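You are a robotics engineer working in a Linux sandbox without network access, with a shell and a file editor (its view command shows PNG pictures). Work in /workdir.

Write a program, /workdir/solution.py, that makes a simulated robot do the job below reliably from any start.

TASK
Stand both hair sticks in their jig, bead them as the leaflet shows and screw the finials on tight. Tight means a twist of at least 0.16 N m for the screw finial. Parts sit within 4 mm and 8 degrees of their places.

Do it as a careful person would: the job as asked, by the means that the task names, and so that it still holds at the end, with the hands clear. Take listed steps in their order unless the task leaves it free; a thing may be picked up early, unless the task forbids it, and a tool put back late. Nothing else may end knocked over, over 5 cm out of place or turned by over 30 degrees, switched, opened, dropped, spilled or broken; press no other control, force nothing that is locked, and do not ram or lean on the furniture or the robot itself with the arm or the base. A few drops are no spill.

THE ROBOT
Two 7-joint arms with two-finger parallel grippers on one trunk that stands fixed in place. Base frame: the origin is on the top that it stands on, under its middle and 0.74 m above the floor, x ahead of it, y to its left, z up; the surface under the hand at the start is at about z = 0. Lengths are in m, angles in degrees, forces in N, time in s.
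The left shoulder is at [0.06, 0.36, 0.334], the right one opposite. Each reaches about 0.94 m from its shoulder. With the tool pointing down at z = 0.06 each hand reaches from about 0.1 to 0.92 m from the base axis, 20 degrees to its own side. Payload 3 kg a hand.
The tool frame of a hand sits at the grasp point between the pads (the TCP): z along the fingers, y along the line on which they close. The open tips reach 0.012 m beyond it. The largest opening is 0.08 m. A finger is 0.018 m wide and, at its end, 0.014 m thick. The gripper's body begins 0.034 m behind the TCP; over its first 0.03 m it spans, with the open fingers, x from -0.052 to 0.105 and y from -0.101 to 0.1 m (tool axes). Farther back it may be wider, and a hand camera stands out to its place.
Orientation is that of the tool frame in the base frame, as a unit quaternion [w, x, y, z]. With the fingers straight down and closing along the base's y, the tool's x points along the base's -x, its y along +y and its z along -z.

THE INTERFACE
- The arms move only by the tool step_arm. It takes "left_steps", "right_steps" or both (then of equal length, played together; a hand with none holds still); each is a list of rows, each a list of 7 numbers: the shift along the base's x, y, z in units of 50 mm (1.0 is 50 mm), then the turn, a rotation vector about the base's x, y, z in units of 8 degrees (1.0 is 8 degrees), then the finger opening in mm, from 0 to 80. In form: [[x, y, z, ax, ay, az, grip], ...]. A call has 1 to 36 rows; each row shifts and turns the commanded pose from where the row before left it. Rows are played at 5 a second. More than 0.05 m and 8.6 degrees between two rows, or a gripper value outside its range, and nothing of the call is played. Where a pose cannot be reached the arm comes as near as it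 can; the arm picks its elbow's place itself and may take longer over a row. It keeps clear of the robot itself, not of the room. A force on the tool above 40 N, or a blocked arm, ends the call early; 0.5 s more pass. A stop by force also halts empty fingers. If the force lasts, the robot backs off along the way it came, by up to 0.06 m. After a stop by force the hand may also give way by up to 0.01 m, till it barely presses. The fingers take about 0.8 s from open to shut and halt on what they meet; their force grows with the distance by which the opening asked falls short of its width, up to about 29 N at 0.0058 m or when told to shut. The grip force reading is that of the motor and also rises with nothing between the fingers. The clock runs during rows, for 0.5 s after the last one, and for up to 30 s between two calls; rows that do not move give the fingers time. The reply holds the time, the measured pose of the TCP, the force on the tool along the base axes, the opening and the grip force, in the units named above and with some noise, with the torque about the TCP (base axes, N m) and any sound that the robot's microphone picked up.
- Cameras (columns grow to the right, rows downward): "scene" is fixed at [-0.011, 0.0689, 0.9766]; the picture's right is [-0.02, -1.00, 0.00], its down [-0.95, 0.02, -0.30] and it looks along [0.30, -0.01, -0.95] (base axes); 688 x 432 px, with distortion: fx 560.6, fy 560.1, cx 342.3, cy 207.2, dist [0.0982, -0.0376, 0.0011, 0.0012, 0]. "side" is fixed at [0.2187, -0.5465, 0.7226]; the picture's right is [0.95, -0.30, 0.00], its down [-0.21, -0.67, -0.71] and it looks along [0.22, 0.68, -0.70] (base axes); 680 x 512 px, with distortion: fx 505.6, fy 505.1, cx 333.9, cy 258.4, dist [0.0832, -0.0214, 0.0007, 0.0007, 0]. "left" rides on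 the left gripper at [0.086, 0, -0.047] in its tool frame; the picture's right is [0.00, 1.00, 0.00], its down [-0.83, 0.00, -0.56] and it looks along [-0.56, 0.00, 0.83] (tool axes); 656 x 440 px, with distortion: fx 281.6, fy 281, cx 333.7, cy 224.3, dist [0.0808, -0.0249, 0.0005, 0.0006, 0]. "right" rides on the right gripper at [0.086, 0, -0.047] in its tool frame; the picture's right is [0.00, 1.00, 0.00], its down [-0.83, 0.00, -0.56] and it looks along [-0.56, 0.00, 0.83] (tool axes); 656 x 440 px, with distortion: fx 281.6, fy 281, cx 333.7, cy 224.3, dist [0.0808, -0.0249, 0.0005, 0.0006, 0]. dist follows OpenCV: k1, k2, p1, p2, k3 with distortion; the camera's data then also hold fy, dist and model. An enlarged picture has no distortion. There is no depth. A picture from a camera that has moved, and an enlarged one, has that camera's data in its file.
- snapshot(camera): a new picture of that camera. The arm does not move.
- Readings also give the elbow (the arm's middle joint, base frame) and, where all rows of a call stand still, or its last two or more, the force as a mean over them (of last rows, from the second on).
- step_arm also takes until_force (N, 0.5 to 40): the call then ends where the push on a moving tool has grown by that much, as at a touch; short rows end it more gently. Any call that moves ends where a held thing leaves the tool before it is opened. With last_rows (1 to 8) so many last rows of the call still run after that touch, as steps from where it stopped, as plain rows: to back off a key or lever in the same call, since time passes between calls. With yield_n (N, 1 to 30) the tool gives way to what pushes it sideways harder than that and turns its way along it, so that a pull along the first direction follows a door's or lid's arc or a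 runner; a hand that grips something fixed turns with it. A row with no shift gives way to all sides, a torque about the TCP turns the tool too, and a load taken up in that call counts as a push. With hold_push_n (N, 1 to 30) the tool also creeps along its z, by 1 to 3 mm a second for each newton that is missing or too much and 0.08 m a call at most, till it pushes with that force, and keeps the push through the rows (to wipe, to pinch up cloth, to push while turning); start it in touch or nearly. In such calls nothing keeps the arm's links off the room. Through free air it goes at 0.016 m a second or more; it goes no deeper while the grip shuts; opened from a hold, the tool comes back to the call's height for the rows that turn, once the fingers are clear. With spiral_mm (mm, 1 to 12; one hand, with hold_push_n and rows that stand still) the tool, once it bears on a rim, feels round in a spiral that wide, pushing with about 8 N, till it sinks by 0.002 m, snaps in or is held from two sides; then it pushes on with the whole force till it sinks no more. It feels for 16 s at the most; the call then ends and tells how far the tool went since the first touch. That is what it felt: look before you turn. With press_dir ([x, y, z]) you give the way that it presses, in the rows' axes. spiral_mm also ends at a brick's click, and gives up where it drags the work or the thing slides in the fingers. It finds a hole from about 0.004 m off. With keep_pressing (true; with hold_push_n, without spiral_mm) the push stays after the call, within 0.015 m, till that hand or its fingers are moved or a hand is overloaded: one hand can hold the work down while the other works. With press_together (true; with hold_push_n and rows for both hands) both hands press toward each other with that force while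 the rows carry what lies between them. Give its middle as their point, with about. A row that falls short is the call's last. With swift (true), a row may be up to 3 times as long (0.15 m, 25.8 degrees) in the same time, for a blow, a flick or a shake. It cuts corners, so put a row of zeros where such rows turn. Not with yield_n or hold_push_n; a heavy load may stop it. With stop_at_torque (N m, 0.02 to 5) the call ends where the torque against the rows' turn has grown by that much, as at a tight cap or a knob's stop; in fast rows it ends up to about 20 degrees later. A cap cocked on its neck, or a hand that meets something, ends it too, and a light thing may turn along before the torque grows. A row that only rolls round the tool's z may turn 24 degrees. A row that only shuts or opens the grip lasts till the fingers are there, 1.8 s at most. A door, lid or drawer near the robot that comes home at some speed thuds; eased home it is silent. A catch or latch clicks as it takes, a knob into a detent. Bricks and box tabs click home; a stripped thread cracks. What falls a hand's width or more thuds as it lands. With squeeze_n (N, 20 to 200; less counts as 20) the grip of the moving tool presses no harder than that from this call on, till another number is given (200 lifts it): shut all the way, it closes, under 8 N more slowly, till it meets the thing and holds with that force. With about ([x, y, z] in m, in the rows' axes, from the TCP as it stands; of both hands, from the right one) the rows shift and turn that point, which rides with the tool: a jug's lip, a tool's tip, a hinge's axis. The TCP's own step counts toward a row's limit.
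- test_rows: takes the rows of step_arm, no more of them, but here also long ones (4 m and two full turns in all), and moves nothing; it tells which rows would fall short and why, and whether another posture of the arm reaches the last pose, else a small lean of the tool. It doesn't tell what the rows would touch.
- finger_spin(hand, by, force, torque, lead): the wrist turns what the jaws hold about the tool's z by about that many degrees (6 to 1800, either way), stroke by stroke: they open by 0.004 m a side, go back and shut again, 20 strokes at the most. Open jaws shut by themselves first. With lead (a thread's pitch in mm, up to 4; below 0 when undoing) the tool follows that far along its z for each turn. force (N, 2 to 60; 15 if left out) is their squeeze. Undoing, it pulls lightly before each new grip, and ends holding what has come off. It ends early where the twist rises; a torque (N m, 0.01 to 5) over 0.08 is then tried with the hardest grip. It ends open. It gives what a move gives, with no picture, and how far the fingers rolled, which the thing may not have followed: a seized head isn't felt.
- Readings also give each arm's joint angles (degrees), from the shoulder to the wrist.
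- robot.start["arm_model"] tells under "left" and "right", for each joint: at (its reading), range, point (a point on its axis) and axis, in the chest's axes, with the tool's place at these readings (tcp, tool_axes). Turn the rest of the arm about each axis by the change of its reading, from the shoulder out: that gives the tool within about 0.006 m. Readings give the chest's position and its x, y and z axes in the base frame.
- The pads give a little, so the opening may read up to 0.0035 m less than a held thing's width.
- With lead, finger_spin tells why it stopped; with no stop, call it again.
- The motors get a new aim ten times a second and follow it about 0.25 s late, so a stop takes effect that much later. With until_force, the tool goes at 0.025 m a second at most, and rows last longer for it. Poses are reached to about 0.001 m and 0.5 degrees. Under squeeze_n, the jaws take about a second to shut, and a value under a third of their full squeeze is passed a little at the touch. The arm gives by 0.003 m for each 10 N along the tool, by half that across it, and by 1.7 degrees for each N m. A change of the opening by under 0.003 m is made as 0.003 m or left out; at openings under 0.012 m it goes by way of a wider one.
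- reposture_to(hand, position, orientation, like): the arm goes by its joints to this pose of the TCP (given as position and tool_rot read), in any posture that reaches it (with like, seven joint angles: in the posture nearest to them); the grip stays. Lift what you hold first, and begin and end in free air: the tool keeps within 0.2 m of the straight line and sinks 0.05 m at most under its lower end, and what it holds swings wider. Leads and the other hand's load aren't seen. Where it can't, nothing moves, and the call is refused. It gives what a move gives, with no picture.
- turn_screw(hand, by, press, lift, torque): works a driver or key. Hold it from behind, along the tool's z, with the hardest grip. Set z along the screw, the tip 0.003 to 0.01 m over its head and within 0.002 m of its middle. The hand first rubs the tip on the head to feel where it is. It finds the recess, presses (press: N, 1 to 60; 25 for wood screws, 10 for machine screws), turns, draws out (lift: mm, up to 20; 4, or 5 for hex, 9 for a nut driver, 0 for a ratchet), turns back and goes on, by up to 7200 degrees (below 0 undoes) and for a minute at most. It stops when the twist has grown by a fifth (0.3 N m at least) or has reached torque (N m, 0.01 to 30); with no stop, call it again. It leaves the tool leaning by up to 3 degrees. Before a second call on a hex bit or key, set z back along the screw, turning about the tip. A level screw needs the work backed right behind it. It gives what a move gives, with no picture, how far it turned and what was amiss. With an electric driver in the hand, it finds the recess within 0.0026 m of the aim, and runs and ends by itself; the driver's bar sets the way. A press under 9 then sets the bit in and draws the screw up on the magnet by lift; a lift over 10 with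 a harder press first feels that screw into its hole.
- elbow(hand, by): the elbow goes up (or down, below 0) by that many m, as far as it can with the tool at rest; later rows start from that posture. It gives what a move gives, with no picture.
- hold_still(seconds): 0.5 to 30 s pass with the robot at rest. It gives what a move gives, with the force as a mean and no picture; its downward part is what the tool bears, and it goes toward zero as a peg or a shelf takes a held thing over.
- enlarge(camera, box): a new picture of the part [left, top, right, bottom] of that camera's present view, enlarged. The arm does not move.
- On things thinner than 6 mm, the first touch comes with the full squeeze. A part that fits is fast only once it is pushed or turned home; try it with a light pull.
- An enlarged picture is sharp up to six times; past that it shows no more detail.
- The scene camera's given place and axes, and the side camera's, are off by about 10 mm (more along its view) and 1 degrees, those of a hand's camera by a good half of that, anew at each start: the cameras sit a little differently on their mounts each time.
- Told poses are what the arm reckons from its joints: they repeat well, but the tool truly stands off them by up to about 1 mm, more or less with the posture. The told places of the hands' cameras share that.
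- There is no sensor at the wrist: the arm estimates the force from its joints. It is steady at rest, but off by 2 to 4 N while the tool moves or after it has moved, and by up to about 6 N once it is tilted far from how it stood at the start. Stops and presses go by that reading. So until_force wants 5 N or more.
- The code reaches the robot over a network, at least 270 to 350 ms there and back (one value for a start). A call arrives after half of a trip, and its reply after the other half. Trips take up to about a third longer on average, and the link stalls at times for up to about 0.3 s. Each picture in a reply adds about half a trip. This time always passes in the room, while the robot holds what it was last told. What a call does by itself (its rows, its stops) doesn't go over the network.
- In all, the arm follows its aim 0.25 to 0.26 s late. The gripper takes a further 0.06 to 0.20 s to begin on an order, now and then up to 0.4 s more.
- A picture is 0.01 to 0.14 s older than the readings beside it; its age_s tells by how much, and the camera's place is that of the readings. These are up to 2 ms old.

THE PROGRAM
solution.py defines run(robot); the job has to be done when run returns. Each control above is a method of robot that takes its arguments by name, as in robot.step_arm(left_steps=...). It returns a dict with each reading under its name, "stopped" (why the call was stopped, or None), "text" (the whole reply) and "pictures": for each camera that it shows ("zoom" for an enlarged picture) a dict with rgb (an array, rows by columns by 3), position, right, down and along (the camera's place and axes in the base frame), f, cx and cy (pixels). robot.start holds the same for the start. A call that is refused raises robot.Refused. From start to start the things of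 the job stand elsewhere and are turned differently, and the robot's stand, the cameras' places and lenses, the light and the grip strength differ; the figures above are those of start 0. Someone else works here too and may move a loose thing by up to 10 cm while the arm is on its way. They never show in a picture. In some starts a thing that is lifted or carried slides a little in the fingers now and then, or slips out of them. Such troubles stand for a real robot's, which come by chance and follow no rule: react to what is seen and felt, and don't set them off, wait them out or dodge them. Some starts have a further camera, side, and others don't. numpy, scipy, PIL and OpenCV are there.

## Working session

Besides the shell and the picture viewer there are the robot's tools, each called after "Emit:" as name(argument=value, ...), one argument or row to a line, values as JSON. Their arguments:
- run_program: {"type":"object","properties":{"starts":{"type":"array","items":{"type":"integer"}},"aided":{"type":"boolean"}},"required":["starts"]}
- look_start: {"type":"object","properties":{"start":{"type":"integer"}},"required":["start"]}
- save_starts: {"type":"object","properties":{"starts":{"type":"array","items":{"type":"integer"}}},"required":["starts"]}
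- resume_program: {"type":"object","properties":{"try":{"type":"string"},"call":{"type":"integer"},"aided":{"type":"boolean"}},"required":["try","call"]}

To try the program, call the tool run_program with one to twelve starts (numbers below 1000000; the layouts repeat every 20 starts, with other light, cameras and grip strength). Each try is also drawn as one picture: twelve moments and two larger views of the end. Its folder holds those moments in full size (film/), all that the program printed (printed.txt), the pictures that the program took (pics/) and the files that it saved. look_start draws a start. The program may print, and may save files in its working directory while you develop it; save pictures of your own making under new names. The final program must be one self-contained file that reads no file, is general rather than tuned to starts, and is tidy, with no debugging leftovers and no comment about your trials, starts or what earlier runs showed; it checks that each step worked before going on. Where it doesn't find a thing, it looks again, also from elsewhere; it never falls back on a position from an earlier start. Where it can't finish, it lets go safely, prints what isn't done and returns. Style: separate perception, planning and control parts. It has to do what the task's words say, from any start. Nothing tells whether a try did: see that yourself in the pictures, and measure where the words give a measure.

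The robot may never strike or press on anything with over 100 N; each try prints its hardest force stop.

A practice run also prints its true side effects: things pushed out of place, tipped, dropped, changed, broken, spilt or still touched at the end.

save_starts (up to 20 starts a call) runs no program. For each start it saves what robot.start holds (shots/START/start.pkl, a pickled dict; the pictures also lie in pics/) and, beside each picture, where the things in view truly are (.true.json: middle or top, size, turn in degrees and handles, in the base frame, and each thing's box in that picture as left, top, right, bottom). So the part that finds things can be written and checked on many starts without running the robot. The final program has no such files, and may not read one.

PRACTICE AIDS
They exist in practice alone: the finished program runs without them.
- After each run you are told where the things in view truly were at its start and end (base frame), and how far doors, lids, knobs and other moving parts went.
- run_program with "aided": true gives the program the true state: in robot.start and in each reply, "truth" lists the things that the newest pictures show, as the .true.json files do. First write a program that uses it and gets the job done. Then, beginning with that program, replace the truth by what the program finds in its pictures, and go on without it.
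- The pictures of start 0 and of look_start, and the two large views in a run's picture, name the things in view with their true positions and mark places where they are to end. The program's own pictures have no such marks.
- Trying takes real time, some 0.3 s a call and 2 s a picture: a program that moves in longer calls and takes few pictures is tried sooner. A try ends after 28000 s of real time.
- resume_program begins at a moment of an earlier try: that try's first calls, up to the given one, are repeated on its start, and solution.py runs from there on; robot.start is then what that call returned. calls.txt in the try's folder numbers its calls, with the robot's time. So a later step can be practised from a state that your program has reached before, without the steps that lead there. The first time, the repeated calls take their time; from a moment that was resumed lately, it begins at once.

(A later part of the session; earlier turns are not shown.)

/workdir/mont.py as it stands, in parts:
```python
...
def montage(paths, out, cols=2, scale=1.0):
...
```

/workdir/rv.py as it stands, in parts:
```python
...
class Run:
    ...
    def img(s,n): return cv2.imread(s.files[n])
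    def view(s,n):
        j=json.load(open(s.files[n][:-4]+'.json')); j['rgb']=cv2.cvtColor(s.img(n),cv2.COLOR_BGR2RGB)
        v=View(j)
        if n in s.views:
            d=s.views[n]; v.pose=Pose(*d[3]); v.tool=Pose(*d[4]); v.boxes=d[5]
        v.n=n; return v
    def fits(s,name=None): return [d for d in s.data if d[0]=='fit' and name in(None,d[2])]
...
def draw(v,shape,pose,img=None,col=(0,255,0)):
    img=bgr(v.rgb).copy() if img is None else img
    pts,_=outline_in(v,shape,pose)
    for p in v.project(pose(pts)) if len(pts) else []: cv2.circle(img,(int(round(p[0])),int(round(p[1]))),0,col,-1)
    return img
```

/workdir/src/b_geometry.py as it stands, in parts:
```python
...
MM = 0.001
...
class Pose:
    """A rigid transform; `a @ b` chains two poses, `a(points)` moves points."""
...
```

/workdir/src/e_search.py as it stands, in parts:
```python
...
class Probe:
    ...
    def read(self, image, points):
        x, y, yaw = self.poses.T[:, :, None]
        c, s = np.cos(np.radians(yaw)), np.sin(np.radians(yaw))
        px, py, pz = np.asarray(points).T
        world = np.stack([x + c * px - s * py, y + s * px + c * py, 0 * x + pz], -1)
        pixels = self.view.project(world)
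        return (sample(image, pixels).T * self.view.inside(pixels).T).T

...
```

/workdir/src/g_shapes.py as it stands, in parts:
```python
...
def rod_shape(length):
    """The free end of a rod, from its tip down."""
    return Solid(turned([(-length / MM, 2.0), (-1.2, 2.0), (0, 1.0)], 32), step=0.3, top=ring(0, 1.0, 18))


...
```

```bash
cd /workdir && cat src/gb_find.py src/ga_eye.py src/f_fit.py; cat rv.py tv.py exp/trace.py
```

```text
# ======================================================================================
# Perception: finding the kit's things in close pictures
# ======================================================================================

FIXED = 0.01


def find(views, shape, guess, spans, blur, spread, pivot=ORIGIN, **options):
    """Scans the surroundings of a guess for a shape, then fits it."""
    sightings = [(view, shape) for view in views]
    return fit_outline(sightings, scan(sightings, guess, grid(*spans), blur, pivot), spread, pivot, **options)


def find_jig(views, guess):
    rough = scan([(views[0], JIG_SHAPE)], guess, grid((0, 27, 1.5), (1, 27, 1.5), (5, 4, 1)), 0.8)
    return fit_outline([(view, JIG_SHAPE) for view in views], rough, (5, 5, 3, FIXED, FIXED, 3))


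def stick_ends(stick):
    return stick(np.array([ORIGIN, UP * STICK_LENGTH]))


def laid_stick(flat):
    """The stick's pose from the flat pose that the search gives for it."""
    return flat @ Pose((-STICK_LENGTH / 2, 0, 15 * MM), np.array([EY, UP, EX]).T)


def stick_candidates(view, near):
    """Flat poses at which a view seems to show a lying stick, one for each line."""
    flats = []
    for _, flat in search(view, "stick", near, 0.22):
        if not any(np.all(abs(other.inverse()(flat.p)[:2]) < (0.1, 0.008)) for other in flats):
            flats.append(flat)
    return flats


def find_lying_stick(views, flat):
    """A stick that lies about level, on its blade's face or on its edge, in two views."""
    sightings = [(view, STICK_SHAPE) for view in views]
    moves = grid((0, 8, 2), (1, 20, 4), (2, 12, 3), (3, 8, 4), (4, 2, 1))
    fits = []
    for guess in (laid_stick(flat), laid_stick(flat @ Pose.flat(0, 0, 180))):
        rough = scan(sightings, guess, moves, 1.3, STICK_MIDDLE)
        for roll in (0, 90):
            rolled = rough @ Pose.flat(0, 0, roll)
            fits.append(fit_outline(sightings, rolled, (4, 4, 4, 4, 4, FIXED), STICK_MIDDLE, reaches=(8, 6, 4, 3, 2)))
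    return max(fits, key=lambda fit: fit.support)


def find_hanging_stick(wide, close, guess, pivot):
    """A stick in the other hand's fingers, which hold it at the pivot. It is taken as not rolled unless it plainly is."""
    spans = (3, 14, 0.7), (4, 14, 0.7), (2, 10, 2.5)
    rough = find(wide, BLADE_SHAPE, guess, spans, 1.5, (4, 4, 4, 2, 2, FIXED), pivot).pose
    fit = partial(fit_outline, [(view, BLADE_SHAPE) for view in wide + close], reaches=(6, 4, 3, 2))
    steady = fit(rough, (2, 2, 2, 1, 1, FIXED))
    rolled = max((fit(steady.pose @ Pose.flat(0, 0, roll), (2, 2, 2, 1, 1, 4)) for roll in (-30, -14, 0, 14, 30)),
                 key=lambda fit: fit.support)
    return rolled if rolled.support > steady.support + 0.2 else steady


def find_slot(wide, close, jig, slot):
    """The mouth of one slot, by the whole jig and then by its own rim."""
    whole = find(wide, JIG_SHAPE, jig, ((0, 3, 1), (1, 3, 1), (2, 2, 1)), 0.6, (2, 2, 2, FIXED, FIXED, 0.5))
    sightings = [(view, SLOT_SHAPE) for view in close]
    rim = fit_outline(sightings, whole.pose @ slot, (0.3, 0.3, 0.1, FIXED, FIXED, FIXED), reaches=(4, 3, 2))
    return Fit(rim.pose, whole.support)


def find_rod_tip(views, guess, bare):
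    """The tip of a standing stick, of whose rod the given length is bare."""
    shape = rod_shape(min(bare - 1.5 * MM, 25 * MM))
    spans = (0, 5, 0.4), (1, 5, 0.4), (2, 2, 0.5)
    fit = find(views, shape, guess, spans, 0.25, (2, 2, 1, 1, 1, FIXED), reaches=(6, 4, 3, 2))
    return Fit(Pose(fit.pose.p), fit.support)


def colour_miss(views, part, pose):
    """How far the colour within a part's outline is from that part's own."""
    middle, seen = pose(part.middle), []
    for view in views:
        rim = pose(outline_in(view, PART_SHAPES[part.kind], pose)[0])
        rim = rim[np.linalg.norm(view.project(rim) - view.project(middle), axis=1) > 0.35 * part.width * view.scale(middle)]
        if len(rim):
            seen += [sample(view.chroma, view.project(middle + share * (rim - middle))) for share in (0.6, 0.8)]
    return float(part.unlike(np.median(np.concatenate(seen), 0))) if seen else np.inf


def find_part(views, part, guess, shifts, tilts=(0, 0), blur=0.3):
    """A part near its guessed pose; `shifts` (mm) and `tilts` (degrees) tell how near, by its axes.

    The support is zero where the colour is another.
    """
    spans = [(axis, half, 1.4 * blur) for axis, half in enumerate(shifts) if half > 1]
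    spans += [(3 + axis, half, 4) for axis, half in enumerate(tilts) if half > 4]
    spread = [*np.clip(shifts, 0.1, 2), *np.clip(tilts, FIXED, 5), FIXED]
    fit = find(views, PART_SHAPES[part.kind], guess, spans, blur, spread, part.middle)
    if part is FINIAL:
        fit = find(views, PART_SHAPES[part.kind], fit.pose, [(5, 15, 2)], blur / 2, spread[:5] + [3], part.middle)
    return fit if colour_miss(views, part, fit.pose) < 0.85 else Fit(fit.pose, 0.0)


def identify(views, foot):
    """The part that stands upright about here and its fit, or None."""
    likely = [part for part in PARTS if colour_miss(views, part, foot) < 1.5]
    fits = [(part, find_part(views, part, foot, (3.5, 3.5, 0.3), blur=0.4)) for part in likely]
    fits = [(part, fit) for part, fit in fits if fit.support > 0.66]
    return max(fits, key=lambda pair: pair[1].support - 0.2 * colour_miss(views, pair[0], pair[1].pose), default=None)


def find_held_part(view, part, expected):
    """A part between the fingers, in the tool's frame. It is taken as not turned unless it plainly is."""
    view = view.from_tool()
    bore = unit(expected.z * (1, 0, 1))
    guess = Pose(expected(part.middle) * (1, 0, 1), np.array([np.cross(EY, bore), EY, bore]).T) @ Pose(-part.middle)
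    steady = find_part([view], part, guess, (2.5, 1.0, 2.5))
    loose = find_part([view], part, guess, (7, 1.0, 7), (3, 32), blur=0.5)
    turned_far = angle_between(loose.pose.z, steady.pose.z) > 3 and loose.support > steady.support + 0.04
    return loose if turned_far or loose.support > steady.support + 0.15 else steady


def stray_candidates(view, part, spots):
    """Those of the spots at which a view shows a small thing of a part's colour, the likeliest first."""
    spots = spots[view.inside(view.project(spots), 6)]
    ahead = unit(spots - view.pose.p)
    right = unit(np.cross(ahead, view.pose.y))
    angles = np.radians(range(0, 360, 30))[:, None, None]
    spokes = np.cos(angles) * right + np.sin(angles) * np.cross(ahead, right)
    inner, outer = (sample(view.logs, view.project(spots + radius * MM * spokes)) for radius in (5.5, 12))
    own = np.clip(1.3 - 0.6 * part.unlike(inner[..., ::2] - inner[..., 1:2]), 0, 1)
    step = np.linalg.norm(inner - outer, axis=-1)
    if part.colour == "white":
        step = step * (inner[..., 2] > outer[..., 2])
    scores = (own * step / (step + 0.25)).mean(0)
    found = []
    while len(found) < 30 and len(spots) and scores.max() > 0.33:
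        found.append(spots[np.argmax(scores)])
        scores[np.linalg.norm(spots - found[-1], axis=1) < 0.014] = 0
    return [spot for spot in found if not view.hides(spot[None])[0]]


def find_stray_part(views, part, middle):
    """A part that lies anyhow, with its middle near a point."""
    shape, size = PART_SHAPES[part.kind], MM * views[0].scale(middle)

    def settled(views, guess, shift, tilt, *reaches):
        spread = shift, shift, shift, tilt, tilt, tilt if part is FINIAL else FIXED
        pixels = np.maximum(np.array(reaches) * size, 2)
        return fit_outline([(view, shape) for view in views], guess, spread, part.middle, pixels)

    def judged(guess):
        pose = settled(views, guess, 2, 8, 1, 0.7, 0.5).pose
        support = np.mean([settled([view], pose, 0.2, 1, 0.7, 0.4, 0.2).support for view in views])
        return Fit(pose, float(support) * (min(colour_miss([view], part, pose) for view in views) < 0.9))

    def worth(fit):
        return (fit.support - 0.4) * sum(len(outline_in(view, shape, fit.pose)[0]) for view in views) ** 0.5

    tilts = (90, 132) if part is FINIAL else (79, 101) if part.kind == "round bead" else (90,)
    lies = [(0, 0), (0, 15), (180, 0), (180, 15), *itertools.product(tilts, range(0, 360 if part is FINIAL else 180, 15))]
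    guesses = [Pose(middle, turn(UP, yaw) @ turn(EY, tilt) @ turn(UP, 15)) @ Pose(-part.middle) for tilt, yaw in lies]
    moves = grid((0, 5, 1), (1, 5, 1), (2, 5, 1))
    guesses = [scan([(view, shape) for view in views], guess, moves, 0.6, part.middle) for guess in guesses]
    fits = sorted((settled(views, guess, 2, 8, 1.5, 0.8) for guess in guesses[4:]), key=worth)
    return max((judged(pose) for pose in guesses[:4] + [fit.pose for fit in fits[-5:]]), key=worth)


def grounded(pose, shape, height, eye):
    """A shape's pose moved along the line of sight till it rests at a height, if it nearly does."""
    gap = pose(np.concatenate(shape.pieces))[:, 2].min() - height
    sight = unit(pose.p - eye)
    return pose.shifted(-gap * sight / sight[2]) if abs(gap) < 4 * MM else pose


def find_standing_stick(views, guess):
    return find(views, STOOD_SHAPE, guess, ((0, 4, 1), (1, 4, 1), (2, 8, 1)), 0.7, (2, 2, 2, 1, 1, 5), UP * COLLAR_TOP)


def find_stick_again(view, guess):
    spans = (0, 3, 0.7), (1, 3, 0.7), (2, 3, 1)
    return find([view], STICK_SHAPE, guess, spans, 0.6, (1, 1, 1, 0.3, 0.3, FIXED), STICK_MIDDLE)


def find_part_again(view, part, guess):
    """A part that has at most been shifted a little on what it rests on."""
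    fit = find_part([view], part, guess, (4, 4, 0.3) if abs(guess.z[2]) > 0.97 else (3, 3, 3))
    middle = guess(part.middle)
    return Fit(guess.shifted(view.at_height(view.project(fit.pose(part.middle)), middle[2]) - middle), fit.support)


def find_seated_part(views, part, seat):
    """A part on a standing stick; a finial may still be some turns above its seat."""
    if part is FINIAL:
        return find_part(views, part, seat.shifted(2.5 * MM * UP), (7, 7, 3.5) if len(views) > 1 else (5, 5, 3.5))
    return find_part(views, part, seat, (5, 5, 0.5))


# ======================================================================================
# Perception: a hand's camera
# ======================================================================================

TOLD_MOUNT = Pose((0.0858, 0, -0.0474), turn(EY, -34.22) @ turn(UP, 90))


class Eye:
    """Takes a hand camera's pictures and places them by where the camera truly sits on the hand."""

    def __init__(self, robot, hand):
        self.robot, self.hand = robot, hand
        self.lens = View(robot.start["pictures"][hand.side])
        self.offset = self.lens.pose.p - (hand.pose @ TOLD_MOUNT).p
        self.mount = TOLD_MOUNT
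        self.calibrated = False

    def placed(self, picture):
        view = View(picture)
        view.tool = view.pose.shifted(-self.offset) @ TOLD_MOUNT.inverse()
        view.pose = view.tool @ self.mount
        view.boxes = hand_boxes(self.hand.opening)
        return view

    def look(self):
        return self.placed(self.robot.snapshot(camera=self.hand.side)["pictures"][self.hand.side])

    def zoom(self, points, margin=0.0):
        """An enlarged picture that holds the given points and a margin round them."""
        self.lens.pose = self.hand.pose @ self.mount
        corners = np.array(list(itertools.product((-margin, margin), repeat=3)))
        pixels = self.lens.project((np.atleast_2d(points)[:, None] + corners).reshape(-1, 3))
        size = np.array([self.lens.width, self.lens.height], float)
        pixels = np.clip(pixels, 0, size)
        half = size * np.clip((np.ptp(pixels, axis=0) / size).max(), 1 / 6, 1) / 2
        middle = np.clip((pixels.min(0) + pixels.max(0)) / 2, half, size - half)
        box = [int(round(v)) for v in (*(middle - half), *(middle + half))]
        return self.placed(self.robot.enlarge(camera=self.hand.side, box=box)["pictures"]["zoom"])

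    def sight_pads(self, view, fingers):
        view = view.from_tool()
        view.boxes = view.boxes[:0]
        return view, pads(min(self.hand.opening, 80.0), fingers)

    def find_pads(self):
        """Roughly places the camera on the hand, by both pads in one picture."""
        self.mount = TOLD_MOUNT
        sightings = [self.sight_pads(self.zoom(self.hand.pose(pads(self.hand.opening).points), 14 * MM), (-1, 1))]
        rough = scan(sightings, Pose(), grid((0, 16, 1.3), (1, 16, 1.3), (2, 16, 1.3)), blur=0.7)
        fit = fit_outline(sightings, rough, (3, 3, 3, 0.3, 0.3, 0.3), reaches=(5, 3, 2))
        self.mount = fit.pose.inverse() @ self.mount

    def study_pads(self):
        """A close picture of each pad."""
        return [self.sight_pads(self.zoom(self.hand.pose(pads(self.hand.opening, [finger]).points), 4 * MM), [finger])
                for finger in (-1, 1)]

    def settle_mount(self, sightings):
        """Finely places the camera on the hand, by close pictures of the pads at several openings."""
        fit = fit_outline(sightings, Pose(), (3, 3, 3, 1.5, 1.5, 1.5), reaches=(14, 9, 5, 3, 2))
        self.mount = fit.pose.inverse() @ self.mount
        self.calibrated = fit.support > 0.8
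        return fit


# ======================================================================================
# Perception: fitting the outline of a known shape to the edges in pictures
# ======================================================================================

@dataclass
class Fit:
    """A shape's pose, and the share of its outline that lies on edges."""
    pose: Pose
    support: float


def outline_in(view, shape, pose):
    """The points and tangents (shape frame) of the part of a shape's outline that a view shows."""
    points, tangents = shape.outline(pose.inverse()(view.pose.p))
    placed = pose(points)
    shown = view.inside(view.project(placed), 4) & ~view.hides(placed)
    return points[shown], tangents[shown]


def pixels_and_normals(view, points, tangents):
    pixels = view.project(points)
    along = view.project(points + 1e-4 * tangents) - pixels
    return pixels, unit(along[..., ::-1] * (1, -1) + 1e-9)


def nearest_edges(view, pixels, normals, reach):
    """For each pixel: how far along its normal a clear edge lies, and whether there is one."""
    step = 0.5
    offsets = np.arange(-reach - 1, reach + 1 + step / 2, step)
    lines = pixels[:, None] + offsets[:, None] * normals[:, None]
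    along = (normals[:, ::-1] * (1, -1))[:, None]
    colours = np.mean([sample(view.smooth, lines + shift * along) for shift in (-1.5, 0, 1.5)], 0)
    slope = np.linalg.norm(colours[:, 2:] - colours[:, :-2], axis=-1) / (2 * step)
    before, here, after = slope[:, :-2], slope[:, 1:-1], slope[:, 2:]
    offsets = offsets[2:-2]
    peaks = here * ((here > before) & (here >= after))
    pick = np.arange(len(pixels)), np.argmax(peaks * np.exp(-0.5 * (offsets / reach) ** 2), 1)
    bend = np.minimum(before[pick] - 2 * here[pick] + after[pick], -1e-6)
    return offsets[pick[1]] + step * np.clip(0.5 * (before[pick] - after[pick]) / bend, -1, 1), peaks[pick] > 3.0


def nudged(pose, twist, pivot):
    """A pose moved along and turned about its own axes, which pass through the pivot."""
    move = Pose.small(twist)
    return pose @ move.shifted(pivot - move.rot @ pivot)


def fit_outline(sightings, guess, spread, pivot=ORIGIN, reaches=(8, 5, 3, 2)):
    """Moves a shape till its outline lies on the edges of all views.

    `sightings` pairs each view with the shape as it shows there. `spread` tells how far the pose
    may be from the guess: mm along and degrees about the shape's own axes.
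    """
    stiffness = np.diag(1 / np.maximum(spread, 1e-3) ** 2)
    twist = np.zeros(6)
    support = 0.0
    for reach in reaches:
        pose = nudged(guess, twist, pivot)
        matches, count = [], 0
        for view, shape in sightings:
            points, tangents = outline_in(view, shape, pose)
            if len(points):
                pixels, normals = pixels_and_normals(view, pose(points), tangents @ pose.rot.T)
                offsets, clear = nearest_edges(view, pixels, normals, reach)
                matches.append((view, points[clear], (pixels + offsets[:, None] * normals)[clear], normals[clear]))
                count += len(points)
        if sum(len(match[1]) for match in matches) < 8:
            return Fit(guess, 0.0)

        def misses(tried):
            moved = nudged(guess, tried, pivot)
            return np.concatenate([((view.project(moved(points)) - edges) * normals).sum(1)
                                   for view, points, edges, normals in matches])

        for _ in range(3):
            now = misses(twist)
            jacobian = np.stack([(misses(twist + 1e-3 * axis) - now) / 1e-3 for axis in np.eye(6)], 1)
            weighted = jacobian.T / (1 + (now / max(0.5, reach / 4)) ** 2)
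            twist = twist - np.linalg.solve(weighted @ jacobian + stiffness, weighted @ now + stiffness @ twist)
        support = np.sum(abs(misses(twist)) < 1.2) / count
    return Fit(nudged(guess, twist, pivot), float(support))


def grid(*spans):
    """All twists (mm, degrees) on a grid; each span is (axis, half range, step)."""
    axes = [np.linspace(-half, half, 2 * int(np.ceil(half / step)) + 1) for _, half, step in spans]
    twists = np.zeros((int(np.prod([len(axis) for axis in axes])), 6))
    twists[:, [span[0] for span in spans]] = np.stack(np.meshgrid(*axes), -1).reshape(len(twists), -1)
    return twists


def scan(sightings, guess, twists, blur, pivot=ORIGIN):
    """The pose, among small moves of the guess, whose outline meets the most edges."""
    rots = guess.rot @ Rotation.from_rotvec(np.radians(twists[:, 3:])).as_matrix()
    places = guess(twists[:, :3] * MM + pivot) - rots @ pivot
    scores = np.zeros(len(twists))
    for view, shape in sightings:
        points, tangents = outline_in(view, shape, guess)
        if not len(points):
            continue
        every = len(points) // 160 + 1
        points, tangents = points[::every], tangents[::every]
        slopes = view.slopes(blur * MM * view.scale(guess(points.mean(0))))
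        for part in np.array_split(np.arange(len(twists)), len(twists) // 3000 + 1):
            moved = points @ rots[part].transpose(0, 2, 1) + places[part, None]
            pixels, normals = pixels_and_normals(view, moved, tangents @ rots[part].transpose(0, 2, 1))
            xx, xy, yy = np.moveaxis(sample(slopes, pixels), -1, 0)
            across = xx * normals[..., 0] ** 2 + 2 * xy * normals[..., 0] * normals[..., 1] + yy * normals[..., 1] ** 2
            clear = np.sqrt(np.maximum(across, 0)) - np.sqrt(np.maximum(xx + yy - across, 0))
            scores[part] += (np.maximum(clear, 0) / (abs(clear) + 20) * view.inside(pixels)).sum(1)
    return nudged(guess, twists[np.argmax(scores)], pivot)
exec(open('/workdir/dev.py').read())
class Run:
    def __init__(s,name):
        s.dir=sorted(glob.glob(f'/workdir/runs/{name}*'))[0]
        calls=[l.split() for l in open(s.dir+'/calls.txt')]
        ns=[int(c[0]) for c in calls if c[3] in('snapshot','enlarge')]
        fs=sorted(f for f in glob.glob(s.dir+'/pics/*.png') if not os.path.basename(f).startswith('000'))
        fs.sort(key=lambda f:int(os.path.basename(f).split('_')[0]))
        s.files=dict(zip(ns,fs)); s.data=pickle.load(open(s.dir+'/data.pkl','rb'))
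        s.views={d[1]:d for d in s.data if d[0]=='view'}
    def img(s,n): return cv2.imread(s.files[n])
    def view(s,n):
        j=json.load(open(s.files[n][:-4]+'.json')); j['rgb']=cv2.cvtColor(s.img(n),cv2.COLOR_BGR2RGB)
        v=View(j)
        if n in s.views:
            d=s.views[n]; v.pose=Pose(*d[3]); v.tool=Pose(*d[4]); v.boxes=d[5]
        v.n=n; return v
    def fits(s,name=None): return [d for d in s.data if d[0]=='fit' and name in(None,d[2])]
    def truth(s,n): return [d for d in s.data if d[0]=='truth' and d[1]<=n][-1][2]
    def show(s,*ns,cols=2,scale=1.0): montage([s.img(n) for n in ns],'/workdir/tmp/m.png',cols,scale)
def draw(v,shape,pose,img=None,col=(0,255,0)):
    img=bgr(v.rgb).copy() if img is None else img
    pts,_=outline_in(v,shape,pose)
    for p in v.project(pose(pts)) if len(pts) else []: cv2.circle(img,(int(round(p[0])),int(round(p[1]))),0,col,-1)
    return img
import re,sys,glob
f=sorted(glob.glob(f'/workdir/runs/{sys.argv[1]}*/trace.txt'))[0]; a,b=int(sys.argv[2]),int(sys.argv[3]); mode=sys.argv[4] if len(sys.argv)>4 else ''
for l in open(f):
    m=re.match(r'\[ *(\d+)',l)
    if not m or not a<=int(m[1])<=b: continue
    if 's' in mode and ' . ' in l and 'stopped' not in l: continue
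    l=re.sub(r'(\d\.\d\d\d)\d+',r'\1',l.rstrip()); l=re.sub(r'stops so far: .*? N','',l); l=re.sub(' +',' ',l)
    l=l.replace('the force on the tool changed by as much as was asked','FORCE').replace('; the commanded pose is now the measured one','')
    print(l[:int(sys.argv[5]) if len(sys.argv)>5 else 170])
import pickle as _pk, sys as _sys, time as _time, traceback as _tb
_LOG=open('trace.txt','w'); _DATA=[]; _ST={'t':0.,'n':0}
def _log(*a): print(f"[{_ST['n']:3d} {_ST['t']:6.1f}]",*a,file=_LOG,flush=True)
def _f(p): return '('+' '.join(f'{v*1000:.1f}' for v in p)+')'
class _Rec:
    def __init__(s,r): s._r=r; s.start=r.start; s.Refused=r.Refused
    def __getattr__(s,n):
        f=getattr(s._r,n)
        def g(**kw):
            _ST['n']+=1
            try: out=f(**kw)
            except s.Refused as e: _ST['n']-=1; _log('REFUSED',n,e,kw.get('like'),kw.get('position')); raise
            _ST['t']=out.get('time',_ST['t'])
            if n in('step_arm','reposture_to'):
                side=kw.get('hand') or ('left' if 'left_steps' in kw else 'right')
                extra=[l[:160] for l in out['text'].split('\n') if not l.startswith(('left_','right_','chest','time','left joints','right joints'))]
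                who=[f.name for f in _tb.extract_stack()[:-1] if f.name not in('call','play','glide','reach','rise','go','start','g','w','hop','travel','_att2','attempt')][-2:]
                _log(' .',side[0],n[:4],'/'.join(who),_f(out[side+'_position']),'g%.1f'%(out[side+'_grip_width']*1000),'F',out[side+'_wrist_force'],'Mz',out[side+'_moment'][2],'gf',out[side+'_grasp_force'],*(['j',np.round(out[side+'_joint angles']).astype(int).tolist()] if n[0]=='r' else []),*extra)
            if out.get('truth'): _ST['truth']=out['truth']; _DATA.append(('truth',_ST['n'],out['truth']))
            return out
        return g
_placed=Eye.placed
def _pl(self,picture):
    v=_placed(self,picture); v.n=_ST['n']; _DATA.append(('view',v.n,self.hand.side,(v.pose.p,v.pose.rot),(v.tool.p,v.tool.rot),v.boxes)); return v
Eye.placed=_pl
def _desc(r):
    if isinstance(r,Fit): return f'sup {r.support:.2f} p {_f(r.pose.p)} z {np.round(r.pose.z,3)} yaw {r.pose.yaw:.1f}'
    if isinstance(r,Way): return f'way {r.side} cost {r.cost:.2f} n {len(r.poses)} p {_f(r.poses[0].p)} z {np.round(r.poses[0].z,2)} j {np.round(r.joints)}'
    if isinstance(r,Pose): return _f(r.p)+f' yaw {r.yaw:.1f}'
    if isinstance(r,(tuple,list)): return '; '.join(_desc(x) for x in r[:5])
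    if isinstance(r,View): return f'#{getattr(r,"n","?")}'
    if isinstance(r,float): return f'{r:.3f}'
    return str(r)
def _watch(owner,name,show=True):
    f=getattr(owner,name) if isinstance(owner,type) else owner[name]
    def w(*a,**k):
        t=_time.process_time(); r=f(*a,**k)
        views=[v.n for x in a for v in (x if isinstance(x,list) else [x]) if isinstance(v,View) and hasattr(v,'n')]
        tags=[str(x) for x in a if isinstance(x,(str,Part))]
        poses=[(x.p,x.rot) for x in a if isinstance(x,Pose)]
        if isinstance(r,Fit): _DATA.append(('fit',_ST['n'],name,views,tags,poses,(r.pose.p,r.pose.rot),r.support))
        if show and _sys._getframe(1).f_code.co_name not in('identify','<listcomp>','find_held_part','find_part','find_slot','find_rod_tip','find_hanging_stick','find_part_again','find_seated_part','find_standing_stick','find_stick_again','to_tighten','to_take_part','to_take_for_standing','<genexpr>'): _log(name,*tags,views or '',_desc(r),f'{_time.process_time()-t:.1f}s')
        return r
    setattr(owner,name,w) if isinstance(owner,type) else owner.__setitem__(name,w)
for _n in [n for n in list(globals()) if n.startswith('find') or n=='search']: _watch(globals(),_n)
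for _n in [n for n in vars(Ways) if n.startswith('to_') and n!='to_take']: _watch(Ways,_n)
_watch(Eye,'settle_mount'); _watch(Screwing,'let_go')
_rb=Scout.read_board
def _rb2(self): _rb(self); _log('board',[str(p) for p,_ in self.bench.parts])
Scout.read_board=_rb2
_print=print
def print(*a,**k):
    if 'file' in k: return _print(*a,**k)
    _print(f"[{_ST['n']} {_ST['t']:.0f}s]",*a,**k); _log('PRINT',*a)
_att=Job.attempt
def _att2(self,step): _log('=====',step.title); return _att(self,step)
Job.attempt=_att2
_run=run
def run(robot):
    t=_time.time()
    try: _run(_Rec(robot))
    finally: _pk.dump(_DATA,open('data.pkl','wb')); _print(f'real {_time.time()-t:.0f}s cpu {_time.process_time():.0f}s')
```

```bash
cd /workdir && python3 tv.py 027_start88 285 322 x 230; grep -h "find_rod_tip\|find_held_part" runs/027_start{80,83,87,91,95}/trace.txt | grep -A0 -B1 finial | cut -c1-150 | head -70
```

```text
[285 452.7] . l step set_on_rod/look_twice (310.2 18.2 230.3) g13.8 F [0.4, -0.6, -0.5] Mz -0.05 gf 41.2
[286 452.7] find_rod_tip [284, 286] sup 0.84 p (284.9 18.4 194.6) z [0. 0. 1.] yaw 0.0 0.3s
[287 452.7] find_held_part gold spacer bead [287] sup 0.86 p (0.5 0.1 10.0) z [-0.001 0. -1. ] yaw 180.0 0.2s
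[288 456.0] . l step thread_bead/set_on_rod (284.7 18.0 207.3) g13.8 F [0.3, 0.0, 0.4] Mz 0.06 gf 41.0
[289 458.1] . l step thread_bead/set_on_rod (285.0 17.7 197.4) g13.8 F [0.5, 0.4, -0.7] Mz 0.04 gf 41.0
[290 459.6] . l step run/thread_bead (284.9 18.0 191.6) g13.8 F [0.5, 0.4, -0.5] Mz -0.08 gf 40.7
[291 461.1] . l step release/set_grip (284.9 18.0 191.6) g29.9 F [0.6, 0.6, -0.4] Mz -0.08 gf 0.1
[292 462.7] . l step thread_bead/leave_on_rod (284.5 18.2 234.9) g29.9 F [1.6, -0.5, -1.3] Mz -0.13 gf 0.1
[293 462.7] find_seated_part gold spacer bead [293] sup 0.89 p (285.3 19.5 180.2) z [-0. 0. 1.] yaw -0.0 0.0s
[293 462.7] ===== start a finial on the right stick
[293 462.7] to_take_part gold finial way left cost 0.47 n 2 p (370.5 -344.9 67.0) z [ 0. 0. -1.] j [ 66. 61. 1. 62. -1. 57. -23.]; (370.5 -344.9 21.0) yaw 8.3 1.0s
[294 466.6] . l repo take_part/grasp_part (362.9 -197.3 206.3) g29.9 F [1.2, 1.0, -0.5] Mz -0.1 gf 0.0 j [60, 23, 2, 107, -2, 50, -27]
[295 468.8] . l repo take_part/grasp_part (370.4 -344.9 67.1) g29.9 F [1.1, 0.5, 0.0] Mz -0.04 gf 0.1 j [65, 61, 2, 63, -2, 56, -23]
[296 469.9] . l step take_part/grasp_part (370.4 -344.8 67.1) g29.9 F [1.1, 0.6, 0.1] Mz -0.04 gf 0.1
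[297 469.9] find_part_again gold finial [297] sup 0.96 p (370.8 -344.8 21.0) z [ 0. -0. 1.] yaw 8.3 0.1s
[298 473.1] . l step grasp_part/descend (370.3 -345.0 31.5) g29.9 F [0.4, -0.2, -0.2] Mz -0.11 gf 0.0
[299 474.8] . l step take/set_grip (370.3 -345.0 31.5) g17.7 F [0.3, 0.0, -0.1] Mz -0.11 gf 41.1
[300 476.9] . l step take_part/grasp_part (370.8 -345.2 104.0) g17.7 F [0.0, -0.5, -1.1] Mz -0.19 gf 40.9
[300 476.9] to_screw left way left cost 0.71 n 11 p (294.7 -84.5 229.8) z [-0. 0. -1.] j [ 61. 0. 2. 134. -0. 45. 84.] 0.7s
[301 479.9] . l repo start_finial/set_on_rod (380.8 -252.0 320.3) g17.7 F [1.6, -0.6, -0.3] Mz -0.12 gf 41.0 j [64, 19, -2, 98, 0, 51, 24]
[302 482.4] . l repo start_finial/set_on_rod (294.6 -84.8 229.6) g17.7 F [0.4, -0.4, -1.4] Mz -0.09 gf 40.6 j [62, 0, 0, 134, 0, 45, 84]
[303 483.5] . l step start_finial/set_on_rod (294.8 -85.0 229.6) g17.7 F [0.6, -0.3, -1.4] Mz -0.09 gf 41.0
[305 485.6] . l step set_on_rod/look_twice (276.2 -38.1 229.7) g17.7 F [0.3, -0.3, -0.8] Mz -0.05 gf 41.2
[306 485.6] find_rod_tip [304, 306] sup 0.53 p (285.1 -59.9 193.5) z [0. 0. 1.] yaw 0.0 0.2s
[307 485.6] find_held_part gold finial [307] sup 0.71 p (0.9 0.0 10.5) z [-0.001 0. -1. ] yaw 167.2 0.2s
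[308 488.9] . l step start_finial/set_on_rod (285.7 -59.5 207.0) g17.7 F [0.8, 0.1, 0.2] Mz 0.06 gf 40.7
[309 490.8] . l step start_finial/set_on_rod (286.0 -59.9 202.5) g17.7 F [0.9, -0.6, 1.0] Mz -0.04 gf 41.4 stopped in row 5 (left hand): FORCE; the commanded pose now lies on the row's line, as far along as the tool got
[310 492.0] . l step start_finial/set_on_rod (285.9 -59.2 227.2) g17.7 F [0.6, 0.0, -0.9] Mz -0.11 gf 40.8
[311 493.5] . l step set_on_rod/look_twice (276.2 -39.0 230.2) g17.9 F [3.2, -3.5, -1.7] Mz -0.23 gf 40.6
[313 495.7] . l step set_on_rod/look_twice (294.4 -83.5 228.2) g17.9 F [-1.5, 4.8, -2.0] Mz -0.07 gf 40.6
[314 495.7] find_rod_tip [312, 314] sup 0.07 p (287.8 -55.3 191.5) z [0. 0. 1.] yaw 0.0 0.2s
[315 495.7] find_held_part gold finial [315] sup 0.76 p (1.1 1.0 10.4) z [-0.001 -0.113 -0.994] yaw 174.5 0.2s
[315 495.7] PRINT Trouble at 'start a finial on the right stick': cannot make out the gold finial and the rod's tip
[316 499.2] . l step clear_hands/back_off (294.7 -83.9 272.1) g17.7 F [0.9, 0.0, -1.9] Mz -0.24 gf 41.2
[316 499.2] to_lay left way left cost 0.86 n 2 p (540.0 -260.6 105.0) z [ 0. 0. -1.] j [ 64. 63. -21. 55. 20. 65. 15.] 0.3s
[317 501.8] . l repo put_away/lay_down (234.9 -215.2 319.4) g17.7 F [0.8, 0.9, -0.4] Mz 0.18 gf 41.2 j [70, 17, -3, 97, 17, 79, 60]
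[318 503.5] . l repo put_away/lay_down (403.7 -265.1 220.5) g17.7 F [1.7, 0.2, 0.2] Mz 0.03 gf 40.9 j [66, 40, -11, 76, 18, 72, 38]
[319 505.3] . l repo put_away/lay_down (539.9 -260.8 105.3) g17.4 F [0.8, 0.1, 0.8] Mz -0.09 gf 41.0 j [64, 64, -21, 55, 21, 65, 15]
[320 506.3] . l step put_away/lay_down (539.8 -260.7 105.1) g17.4 F [0.5, 0.5, 0.6] Mz -0.1 gf 41.1
[321 508.0] . l step put_away/lay_down (539.9 -260.6 28.4) g17.4 F [1.2, -0.2, -1.3] Mz -0.18 gf 41.2
[322 510.7] . l step put_away/lay_down (539.6 -260.8 12.7) g17.4 F [0.8, 0.1, -0.6] Mz -0.08 gf 41.0
[315  496.5] find_rod_tip [313, 315] sup 0.70 p (285.0 41.0 194.1) z [0. 0. 1.] yaw 0.0 0.2s
[316  496.5] find_held_part gold finial [316] sup 0.79 p (0.5 0.0 9.7) z [-0.002  0.    -1.   ] yaw -173.8 0.2s
[435  777.8] find_rod_tip [433, 435] sup 0.58 p (284.8 120.8 192.2) z [0. 0. 1.] yaw 0.0 0.2s
[436  777.8] find_held_part gold finial [436] sup 0.78 p (0.1 0.0 10.1) z [ 0.004 -0.    -1.   ] yaw -174.6 0.2s
[443  787.3] find_rod_tip [441, 443] sup 0.26 p (290.3 116.9 193.7) z [0. 0. 1.] yaw 0.0 0.2s
[444  787.3] find_held_part gold finial [444] sup 0.87 p (0.1 -0.7 12.3) z [-0.005  0.085 -0.996] yaw 178.7 0.2s
[498  884.2] find_rod_tip [496, 498] sup 0.84 p (283.9 119.0 195.0) z [0. 0. 1.] yaw 0.0 0.2s
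[499  884.2] find_held_part gold finial [499] sup 0.87 p (1.3 -0.0 12.1) z [-0.018 -0.    -1.   ] yaw 179.9 0.2s
--
[309  488.3] find_rod_tip [307, 309] sup 0.73 p (233.6 -10.1 195.3) z [0. 0. 1.] yaw 0.0 0.2s
[310  488.3] find_held_part gold finial [310] sup 0.68 p (0.3 0.0 10.8) z [-0.001 -0.    -1.   ] yaw 172.9 0.2s
[409  712.5] find_rod_tip [407, 409] sup 0.55 p (235.1 70.4 192.8) z [0. 0. 1.] yaw 0.0 0.2s
[410  712.5] find_held_part gold finial [410] sup 0.83 p (-3.0 0.0 11.1) z [ 0.208 -0.    -0.978] yaw -164.8 0.2s
[417  721.8] find_rod_tip [415, 417] sup 0.10 p (237.1 72.3 191.9) z [0. 0. 1.] yaw 0.0 0.2s
[418  721.8] find_held_part gold finial [418] sup 0.85 p (-2.8 -1.2 11.8) z [ 0.2    0.134 -0.971] yaw 169.8 0.2s
[522  939.3] find_rod_tip [520, 522] sup 0.08 p (230.2 73.4 191.4) z [0. 0. 1.] yaw 0.0 0.2s
[523  939.3] find_held_part gold finial [523] sup 0.00 p (10.2 0.2 5.1) z [-0.999 -0.    -0.036] yaw -122.0 0.2s
--
[336  537.7] find_rod_tip [334, 336] sup 0.60 p (284.9 -63.5 193.6) z [0. 0. 1.] yaw 0.0 0.2s
[337  537.7] find_held_part gold finial [337] sup 0.85 p (-0.2 -0.1 10.5) z [ 0.001  0.    -1.   ] yaw 178.6 0.2s
[344  547.5] find_rod_tip [342, 344] sup 0.00 p (289.1 -60.0 195.6) z [0. 0. 1.] yaw 0.0 0.2s
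[345  547.5] find_held_part gold finial [345] sup 0.88 p (-0.2 1.0 12.1) z [ 0.006 -0.139 -0.99 ] yaw 173.6 0.2s
[397  649.9] find_rod_tip [395, 397] sup 0.14 p (280.7 -58.4 195.7) z [0. 0. 1.] yaw 0.0 0.2s
[398  649.9] find_held_part gold finial [398] sup 0.91 p (-0.3 -0.1 10.6) z [-0.002 -0.    -1.   ] yaw 178.5 0.2s
[476  813.5] find_rod_tip [474, 476] sup 0.18 p (286.6 -67.4 192.0) z [0. 0. 1.] yaw 0.0 0.2s
[477  813.5] find_held_part gold finial [477] sup 0.86 p (5.5 0.1 3.3) z [-0.993 -0.     0.116] yaw -65.7 0.2s
[524  918.5] find_rod_tip [522, 524] sup 0.00 p (284.9 -68.5 195.1) z [0. 0. 1.] yaw 0.0 0.2s
[525  918.5] find_held_part gold finial [525] sup 0.82 p (4.6 -0.1 3.4) z [-0.998  0.    -0.058] yaw -102.4 0.2s
[573 1024.9] find_rod_tip [571, 573] sup 0.03 p (284.9 -64.8 195.6) z [0. 0. 1.] yaw 0.0 0.2s
[574 1024.9] find_held_part gold finial [574] sup 0.87 p (4.3 -0.1 3.9) z [-0.998  0.    -0.058] yaw -102.7 0.2s
--
[314  525.1] find_rod_tip [312, 314] sup 0.67 p (285.4 -59.6 193.8) z [0. 0. 1.] yaw 0.0 0.2s
[315  525.1] find_held_part gold finial [315] sup 0.82 p (-0.2 -0.0 11.0) z [ 0.001  0.    -1.   ] yaw -171.6 0.2s
[322  535.4] find_rod_tip [320, 322] sup 0.19 p (290.3 -54.9 195.6) z [0. 0. 1.] yaw 0.0 0.2s
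[323  535.4] find_held_part gold finial [323] sup 0.92 p (-0.0 -1.1 13.8) z [ 0.005  0.127 -0.992] yaw 167.8 0.2s
[360  603.7] find_rod_tip [358, 360] sup 0.22 p (290.5 -54.5 195.8) z [0. 0. 1.] yaw 0.0 0.2s
[361  603.7] find_held_part gold finial [361] sup 0.84 p (0.6 -0.0 9.8) z [ 0.004  0.    -1.   ] yaw -171.7 0.2s
[428  738.0] find_rod_tip [426, 428] sup 0.08 p (288.7 -57.2 193.2) z [0. 0. 1.] yaw 0.0 0.2s
[429  738.0] find_held_part gold finial [429] sup 0.79 p (1.0 -0.0 11.8) z [-0.002  0.    -1.   ] yaw -171.7 0.2s
[479  837.8] find_rod_tip [477, 479] sup 0.09 p (290.2 -59.7 196.4) z [0. 0. 1.] yaw 0.0 0.2s
[480  837.8] find_held_part gold finial [480] sup 0.80 p (0.6 -0.0 11.3) z [ 0.005  0.    -1.   ] yaw -172.3 0.2s
[528  926.2] find_rod_tip [526, 528] sup 0.16 p (291.1 -54.6 195.6) z [0. 0. 1.] yaw 0.0 0.2s
[529  926.2] find_held_part gold finial [529] sup 0.91 p (1.4 -0.0 11.4) z [-0.001 -0.    -1.   ] yaw -171.9 0.2s
[576 1014.5] find_rod_tip [574, 576] sup 0.00 p (288.1 -58.8 195.8) z [0. 0. 1.] yaw 0.0 0.2s
[577 1014.5] find_held_part gold finial [577] sup 0.91 p (1.2 0.1 11.8) z [ 0.009  0.    -1.   ] yaw -171.5 0.2s
[626 1107.0] find_rod_tip [624, 626] sup 0.17 p (290.1 -57.3 196.3) z [0. 0. 1.] yaw 0.0 0.2s
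[627 1107.0] find_held_part gold finial [627] sup 0.79 p (0.9 -0.0 11.0) z [-0.002  0.    -1.   ] yaw -170.6 0.2s
--
[557  885.8] find_rod_tip [555, 557] sup 0.59 p (234.2 -59.7 193.7) z [0. 0. 1.] yaw 0.0 0.2s
[558  885.8] find_held_part gold finial [558] sup 0.72 p (0.6 -0.1 10.5) z [ 0. -0. -1.] yaw -167.9 0.2s
[663 1140.8] find_rod_tip [661, 663] sup 0.62 p (234.7 20.6 192.7) z [0. 0. 1.] yaw 0.0 0.2s
[664 1140.8] find_held_part gold finial [664] sup 0.85 p (-2.9 -0.1 12.4) z [ 0.209 -0.    -0.978] yaw -167.6 0.2s
[671 1150.5] find_rod_tip [669, 671] sup 0.11 p (230.2 25.8 195.0) z [0. 0. 1.] yaw 0.0 0.2s
[672 1150.5] find_held_part gold finial [672] sup 0.93 p (-2.7 1.0 12.2) z [ 0.193 -0.119 -0.974] yaw -169.8 0.2s
```

```bash
cd /workdir && python3 - <<'E'
exec(open('rv.py').read())
r=Run('027_start88')
ims=[]
for f in r.fits('find_rod_tip'):
    if f[1] in (306,314):
        for n in f[3]:
            v=r.view(n); ims.append(draw(v,rod_shape(8*MM),Pose(*f[6])))
montage(ims+[r.img(307),r.img(315)],'/workdir/tmp/m.png',2,0.8)
E
cat src/c_kit.py src/g_shapes.py
```

```text
# ======================================================================================
# The kit: sizes of its parts and the order that the leaflet gives
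# ======================================================================================

# Jig frame: origin in the middle of its top, x along the block toward the robot's left.
JIG_LENGTH, JIG_WIDTH, JIG_HEIGHT = 150 * MM, 56 * MM, 66 * MM
SLOT_PITCH, SLOT_DEPTH = 80 * MM, 55 * MM
SLOTS = {"right": Pose(-EX * SLOT_PITCH / 2), "left": Pose(EX * SLOT_PITCH / 2)}

# Bead board frame: y along its longer side.
BOARD_WIDTH, BOARD_LENGTH, BOARD_HEIGHT = 150 * MM, 190 * MM, 12 * MM
PEG_HEIGHT, PIN_HEIGHT = 20 * MM, 25 * MM
PEGS = np.array([(x, y, 0) for x in (-50, 0, 50) for y in (-72, -24, 24, 72)]) * MM + UP * PEG_HEIGHT

# Stick rest frame: x along the sticks, toward their rods.
REST_LENGTH, REST_WIDTH, REST_HEIGHT = 150 * MM, 100 * MM, 8 * MM
RAILS, RAIL_WIDTH, RAIL_HEIGHT = (-56 * MM, 24 * MM), 10 * MM, 22 * MM

FLAT_TOPS = {"jig": (JIG_LENGTH, JIG_WIDTH, JIG_HEIGHT), "board": (BOARD_WIDTH, BOARD_LENGTH, BOARD_HEIGHT),
             "rest": (REST_LENGTH, REST_WIDTH, REST_HEIGHT)}

# Stick frame: z from the blade's tip to the rod's end, x across the blade's width.
STICK_LENGTH, COLLAR_TOP = 184 * MM, 115 * MM
STICK_MIDDLE = UP * STICK_LENGTH / 2
TIGHT = 0.16

# Leaflet frame: origin in the middle of its front foot line, x to the reader's right.
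LEAFLET_WIDTH, LEAFLET_DEPTH, LEAFLET_HEIGHT, LEAFLET_LEAN = 0.42, 0.195, 0.265, 30.0

# Height and width of each kind of part; its frame has z along the bore, from its foot.
PART_SIZES = {"round bead": (15 * MM, 18 * MM), "barrel bead": (16 * MM, 15 * MM),
              "spacer bead": (8 * MM, 16 * MM), "finial": (20 * MM, 19 * MM)}

# Log red over green and log blue over green.
COLOURS = {"red": (1.1, 0.0), "teal": (-0.9, 0.0), "purple": (0.33, 0.64), "white": (0.04, -0.06),
           "yellow": (0.22, -1.25), "gold": (0.28, -0.85), "wood": (0.24, -0.38)}


@dataclass(frozen=True)
class Part:
    colour: str
    kind: str

    def __str__(self):
        return f"{self.colour} {self.kind}"

    @property
    def height(self):
        return PART_SIZES[self.kind][0]

    @property
    def width(self):
        return PART_SIZES[self.kind][1]

    @property
    def middle(self):
        return UP * (8 * MM if self.kind == "finial" else self.height / 2)

    def unlike(self, chroma):
        """How far colours are from the part's own; under 1 is near. A strong colour may show stronger."""
        own = np.array(COLOURS[self.colour])
        if self.colour not in ("white", "gold"):
            own = own * np.clip(chroma @ own / (own @ own), 1, 1.7)[..., None]
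        return np.linalg.norm((chroma - own) / (0.25 + 0.25 * abs(own)), axis=-1)


FINIAL = Part("gold", "finial")

# The leaflet's steps 3 to 7: which stick gets which bead, from the collar up.
BEADING = [("right", Part("red", "round bead")), ("left", Part("gold", "spacer bead")),
           ("right", Part("yellow", "barrel bead")), ("left", Part("teal", "round bead")),
           ("right", Part("white", "barrel bead")), ("left", Part("white", "barrel bead")),
           ("right", Part("purple", "round bead")), ("left", Part("red", "round bead")),
           ("left", Part("gold", "spacer bead"))]
PARTS = list(dict.fromkeys([part for _, part in BEADING] + [FINIAL]))


# ======================================================================================
# Perception: the shapes that are fitted
# ======================================================================================

class Wire:
    """Straight edges, given in mm by their two ends, that show from wherever they are looked at."""

    def __init__(self, edges, step=0.8):
        points, tangents = [], []
        for first, last in np.array(edges, float):
            count = int(np.linalg.norm(last - first) / step) + 1
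            points += list(np.linspace(first, last, 2 * count + 1)[1::2] * MM)
            tangents += [unit(last - first)] * count
        self.points, self.tangents = np.array(points), np.array(tangents)

    def outline(self, eye):
        return self.points, self.tangents


class Solid:
    """A body made of convex pieces, each given in mm by points on its surface.

    `top` and `foot` are edges on its end faces, which show only where the face does.
    """

    def __init__(self, *pieces, step=1.0, top=(), foot=()):
        self.pieces = [np.array(piece, float) * MM for piece in pieces]
        self.step = step * MM
        self.faces = [(normal, Wire(edges)) for normal, edges in ((UP, top), (-UP, foot)) if edges]

    def outline(self, eye):
        facing = turn_onto(np.concatenate(self.pieces).mean(0) - eye, UP)

        def flattened(points):
            local = (points - eye) @ facing.T
            return np.float32(1000 * local[:, :2] / np.maximum(local[:, 2:], 1e-3))

        loops = [piece[cv2.convexHull(flattened(piece), returnPoints=False)[:, 0]] for piece in self.pieces]
        found = [wire.outline(eye) for normal, wire in self.faces if unit(eye - wire.points[0]) @ normal > 0.2]
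        for loop in loops:
            sides = np.roll(loop, -1, 0) - loop
            lengths = np.linalg.norm(sides, axis=1)
            marks = np.arange(self.step / 2, lengths.sum(), self.step)
            side = np.searchsorted(np.cumsum(lengths), marks)
            tangents = unit(sides[side])
            points = loop[side] + tangents * (marks - np.cumsum(lengths)[side] + lengths[side])[:, None]
            free = np.ones(len(points), bool)
            for other in loops:
                if other is not loop:
                    border = flattened(other)
                    free &= [cv2.pointPolygonTest(border, tuple(map(float, spot)), True) < -2
                             for spot in flattened(points)]
            found.append((points[free], tangents[free]))
        return tuple(np.concatenate(column) for column in zip(*found))


def turned(profile, sides=72):
    """Points on a surface of revolution, from (height, radius) pairs."""
    angles = np.linspace(0, 2 * np.pi, sides, endpoint=False)
    return [(radius * np.cos(a), radius * np.sin(a), z) for z, radius in profile for a in angles]


# The edges of a finger's dark pad that the hand camera sees; y counts outward from its face.
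PAD_EDGES = np.array([[(6.67, 1.05, 10.23), (7.29, 8.02, 9.93)], [(8.80, 9.44, -5.46), (8.69, 9.51, 6.53)],
                      [(-8.75, 1.00, -6.48), (-8.81, 7.01, -6.60)], [(-8.85, 0.06, -5.84), (-8.76, -0.03, -0.54)],
                      [(-8.92, 0.04, 5.00), (-8.70, 0.04, 7.49)], [(-6.04, 0.08, 10.93), (-3.07, 0.06, 11.19)]])


def pads(opening, fingers=(-1, 1)):
    """The pads in the tool's frame, at an opening in mm."""
    return Wire(np.concatenate([(PAD_EDGES + (0, opening / 2, 0)) * (1, finger, 1) for finger in fingers]))


def hand_boxes(opening):
    """Corners (tool frame) of boxes round the parts of the hand that can hide things from its camera."""
    half = opening / 2
    finger = [((-9, half + 0.5, -7), (9, half + 15, 11.5)), ((-10.5, half + 7, -40), (10.5, half + 27, -6))]
    boxes = [np.array(box) * (1, side, 1) for box in finger for side in (-1, 1)]
    return np.array(boxes + [((-31, -100, -90), (31, 100, -38))]) * MM


def ring(height, radius, sides=36):
    corners = np.array(turned([(height, radius)], sides))
    return list(zip(corners, np.roll(corners, -1, 0)))


def rectangle(x, length, width, z, corner=0.0):
    """The four sides of a level rectangle, each cut short by `corner` at its ends."""
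    a, b = length / 2, width / 2
    return ([[(x - a + corner, y, z), (x + a - corner, y, z)] for y in (-b, b)]
            + [[(x + end, corner - b, z), (x + end, b - corner, z)] for end in (-a, a)])


def blade_section(height, width):
    corner = np.array([(np.cos(a), np.sin(a)) for a in np.radians([0, 30, 60, 90])]) * 0.6
    return [(i * (width / 2 - 0.6 + x), j * (1.9 + y), height) for x, y in corner for i in (-1, 1) for j in (-1, 1)]


def bead_shape(height, waist, end, round_sides=False):
    """A bead standing on its foot: radius at its waist and at its ends, and the rims of its end faces."""
    levels = np.linspace(-1, 1, 21)
    radii = np.sqrt(waist ** 2 - (levels * height / 2) ** 2) if round_sides else waist - (waist - end) * levels ** 2
    top, foot = (ring(z, 3.46) + ([] if round_sides else ring(z, end)) for z in (height, 0))
    return Solid(turned(zip((levels + 1) * height / 2, radii)), step=0.5, top=top, foot=foot)


def rod_shape(length):
    """The free end of a rod, from its tip down."""
    return Solid(turned([(-length / MM, 2.0), (-1.2, 2.0), (0, 1.0)], 32), step=0.3, top=ring(0, 1.0, 18))


BLADE = blade_section(0, 3.0) + blade_section(14, 7.8) + blade_section(109, 7.8)
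COLLAR = turned([(109, 4.5), (112, 5.75), (115, 6.0)], 48)
ROD = turned([(115, 2.0), (182.8, 2.0), (184, 1.0)], 32)
STICK_SHAPE = Solid(BLADE, COLLAR, ROD)
STOOD_SHAPE = Solid(blade_section(56, 7.8) + blade_section(109, 7.8), COLLAR, ROD)
BLADE_SHAPE = Solid(BLADE, COLLAR, step=0.7)
JIG_SHAPE = Wire(rectangle(0, 149.55, 55.7, 0, 3) + rectangle(-40, 9.37, 6.3, 0, 1) + rectangle(40, 9.37, 6.3, 0, 1), 1.5)
SLOT_SHAPE = Wire(rectangle(0, 9.37, 6.3, 0, 1), 0.3)
PART_SHAPES = {"round bead": bead_shape(15, 8.98, 4.97, round_sides=True),
               "barrel bead": bead_shape(16.1, 7.5, 6.0),
               "spacer bead": bead_shape(8.1, 7.98, 6.2),
               "finial": Solid(turned([(0, 5.5), (3, 9.5), (13, 9.5), (19, 5.0)], 12), step=0.5,
                               top=ring(19, 5.0, 12), foot=ring(0, 5.5, 12) + ring(0, 2.25, 24))}
```

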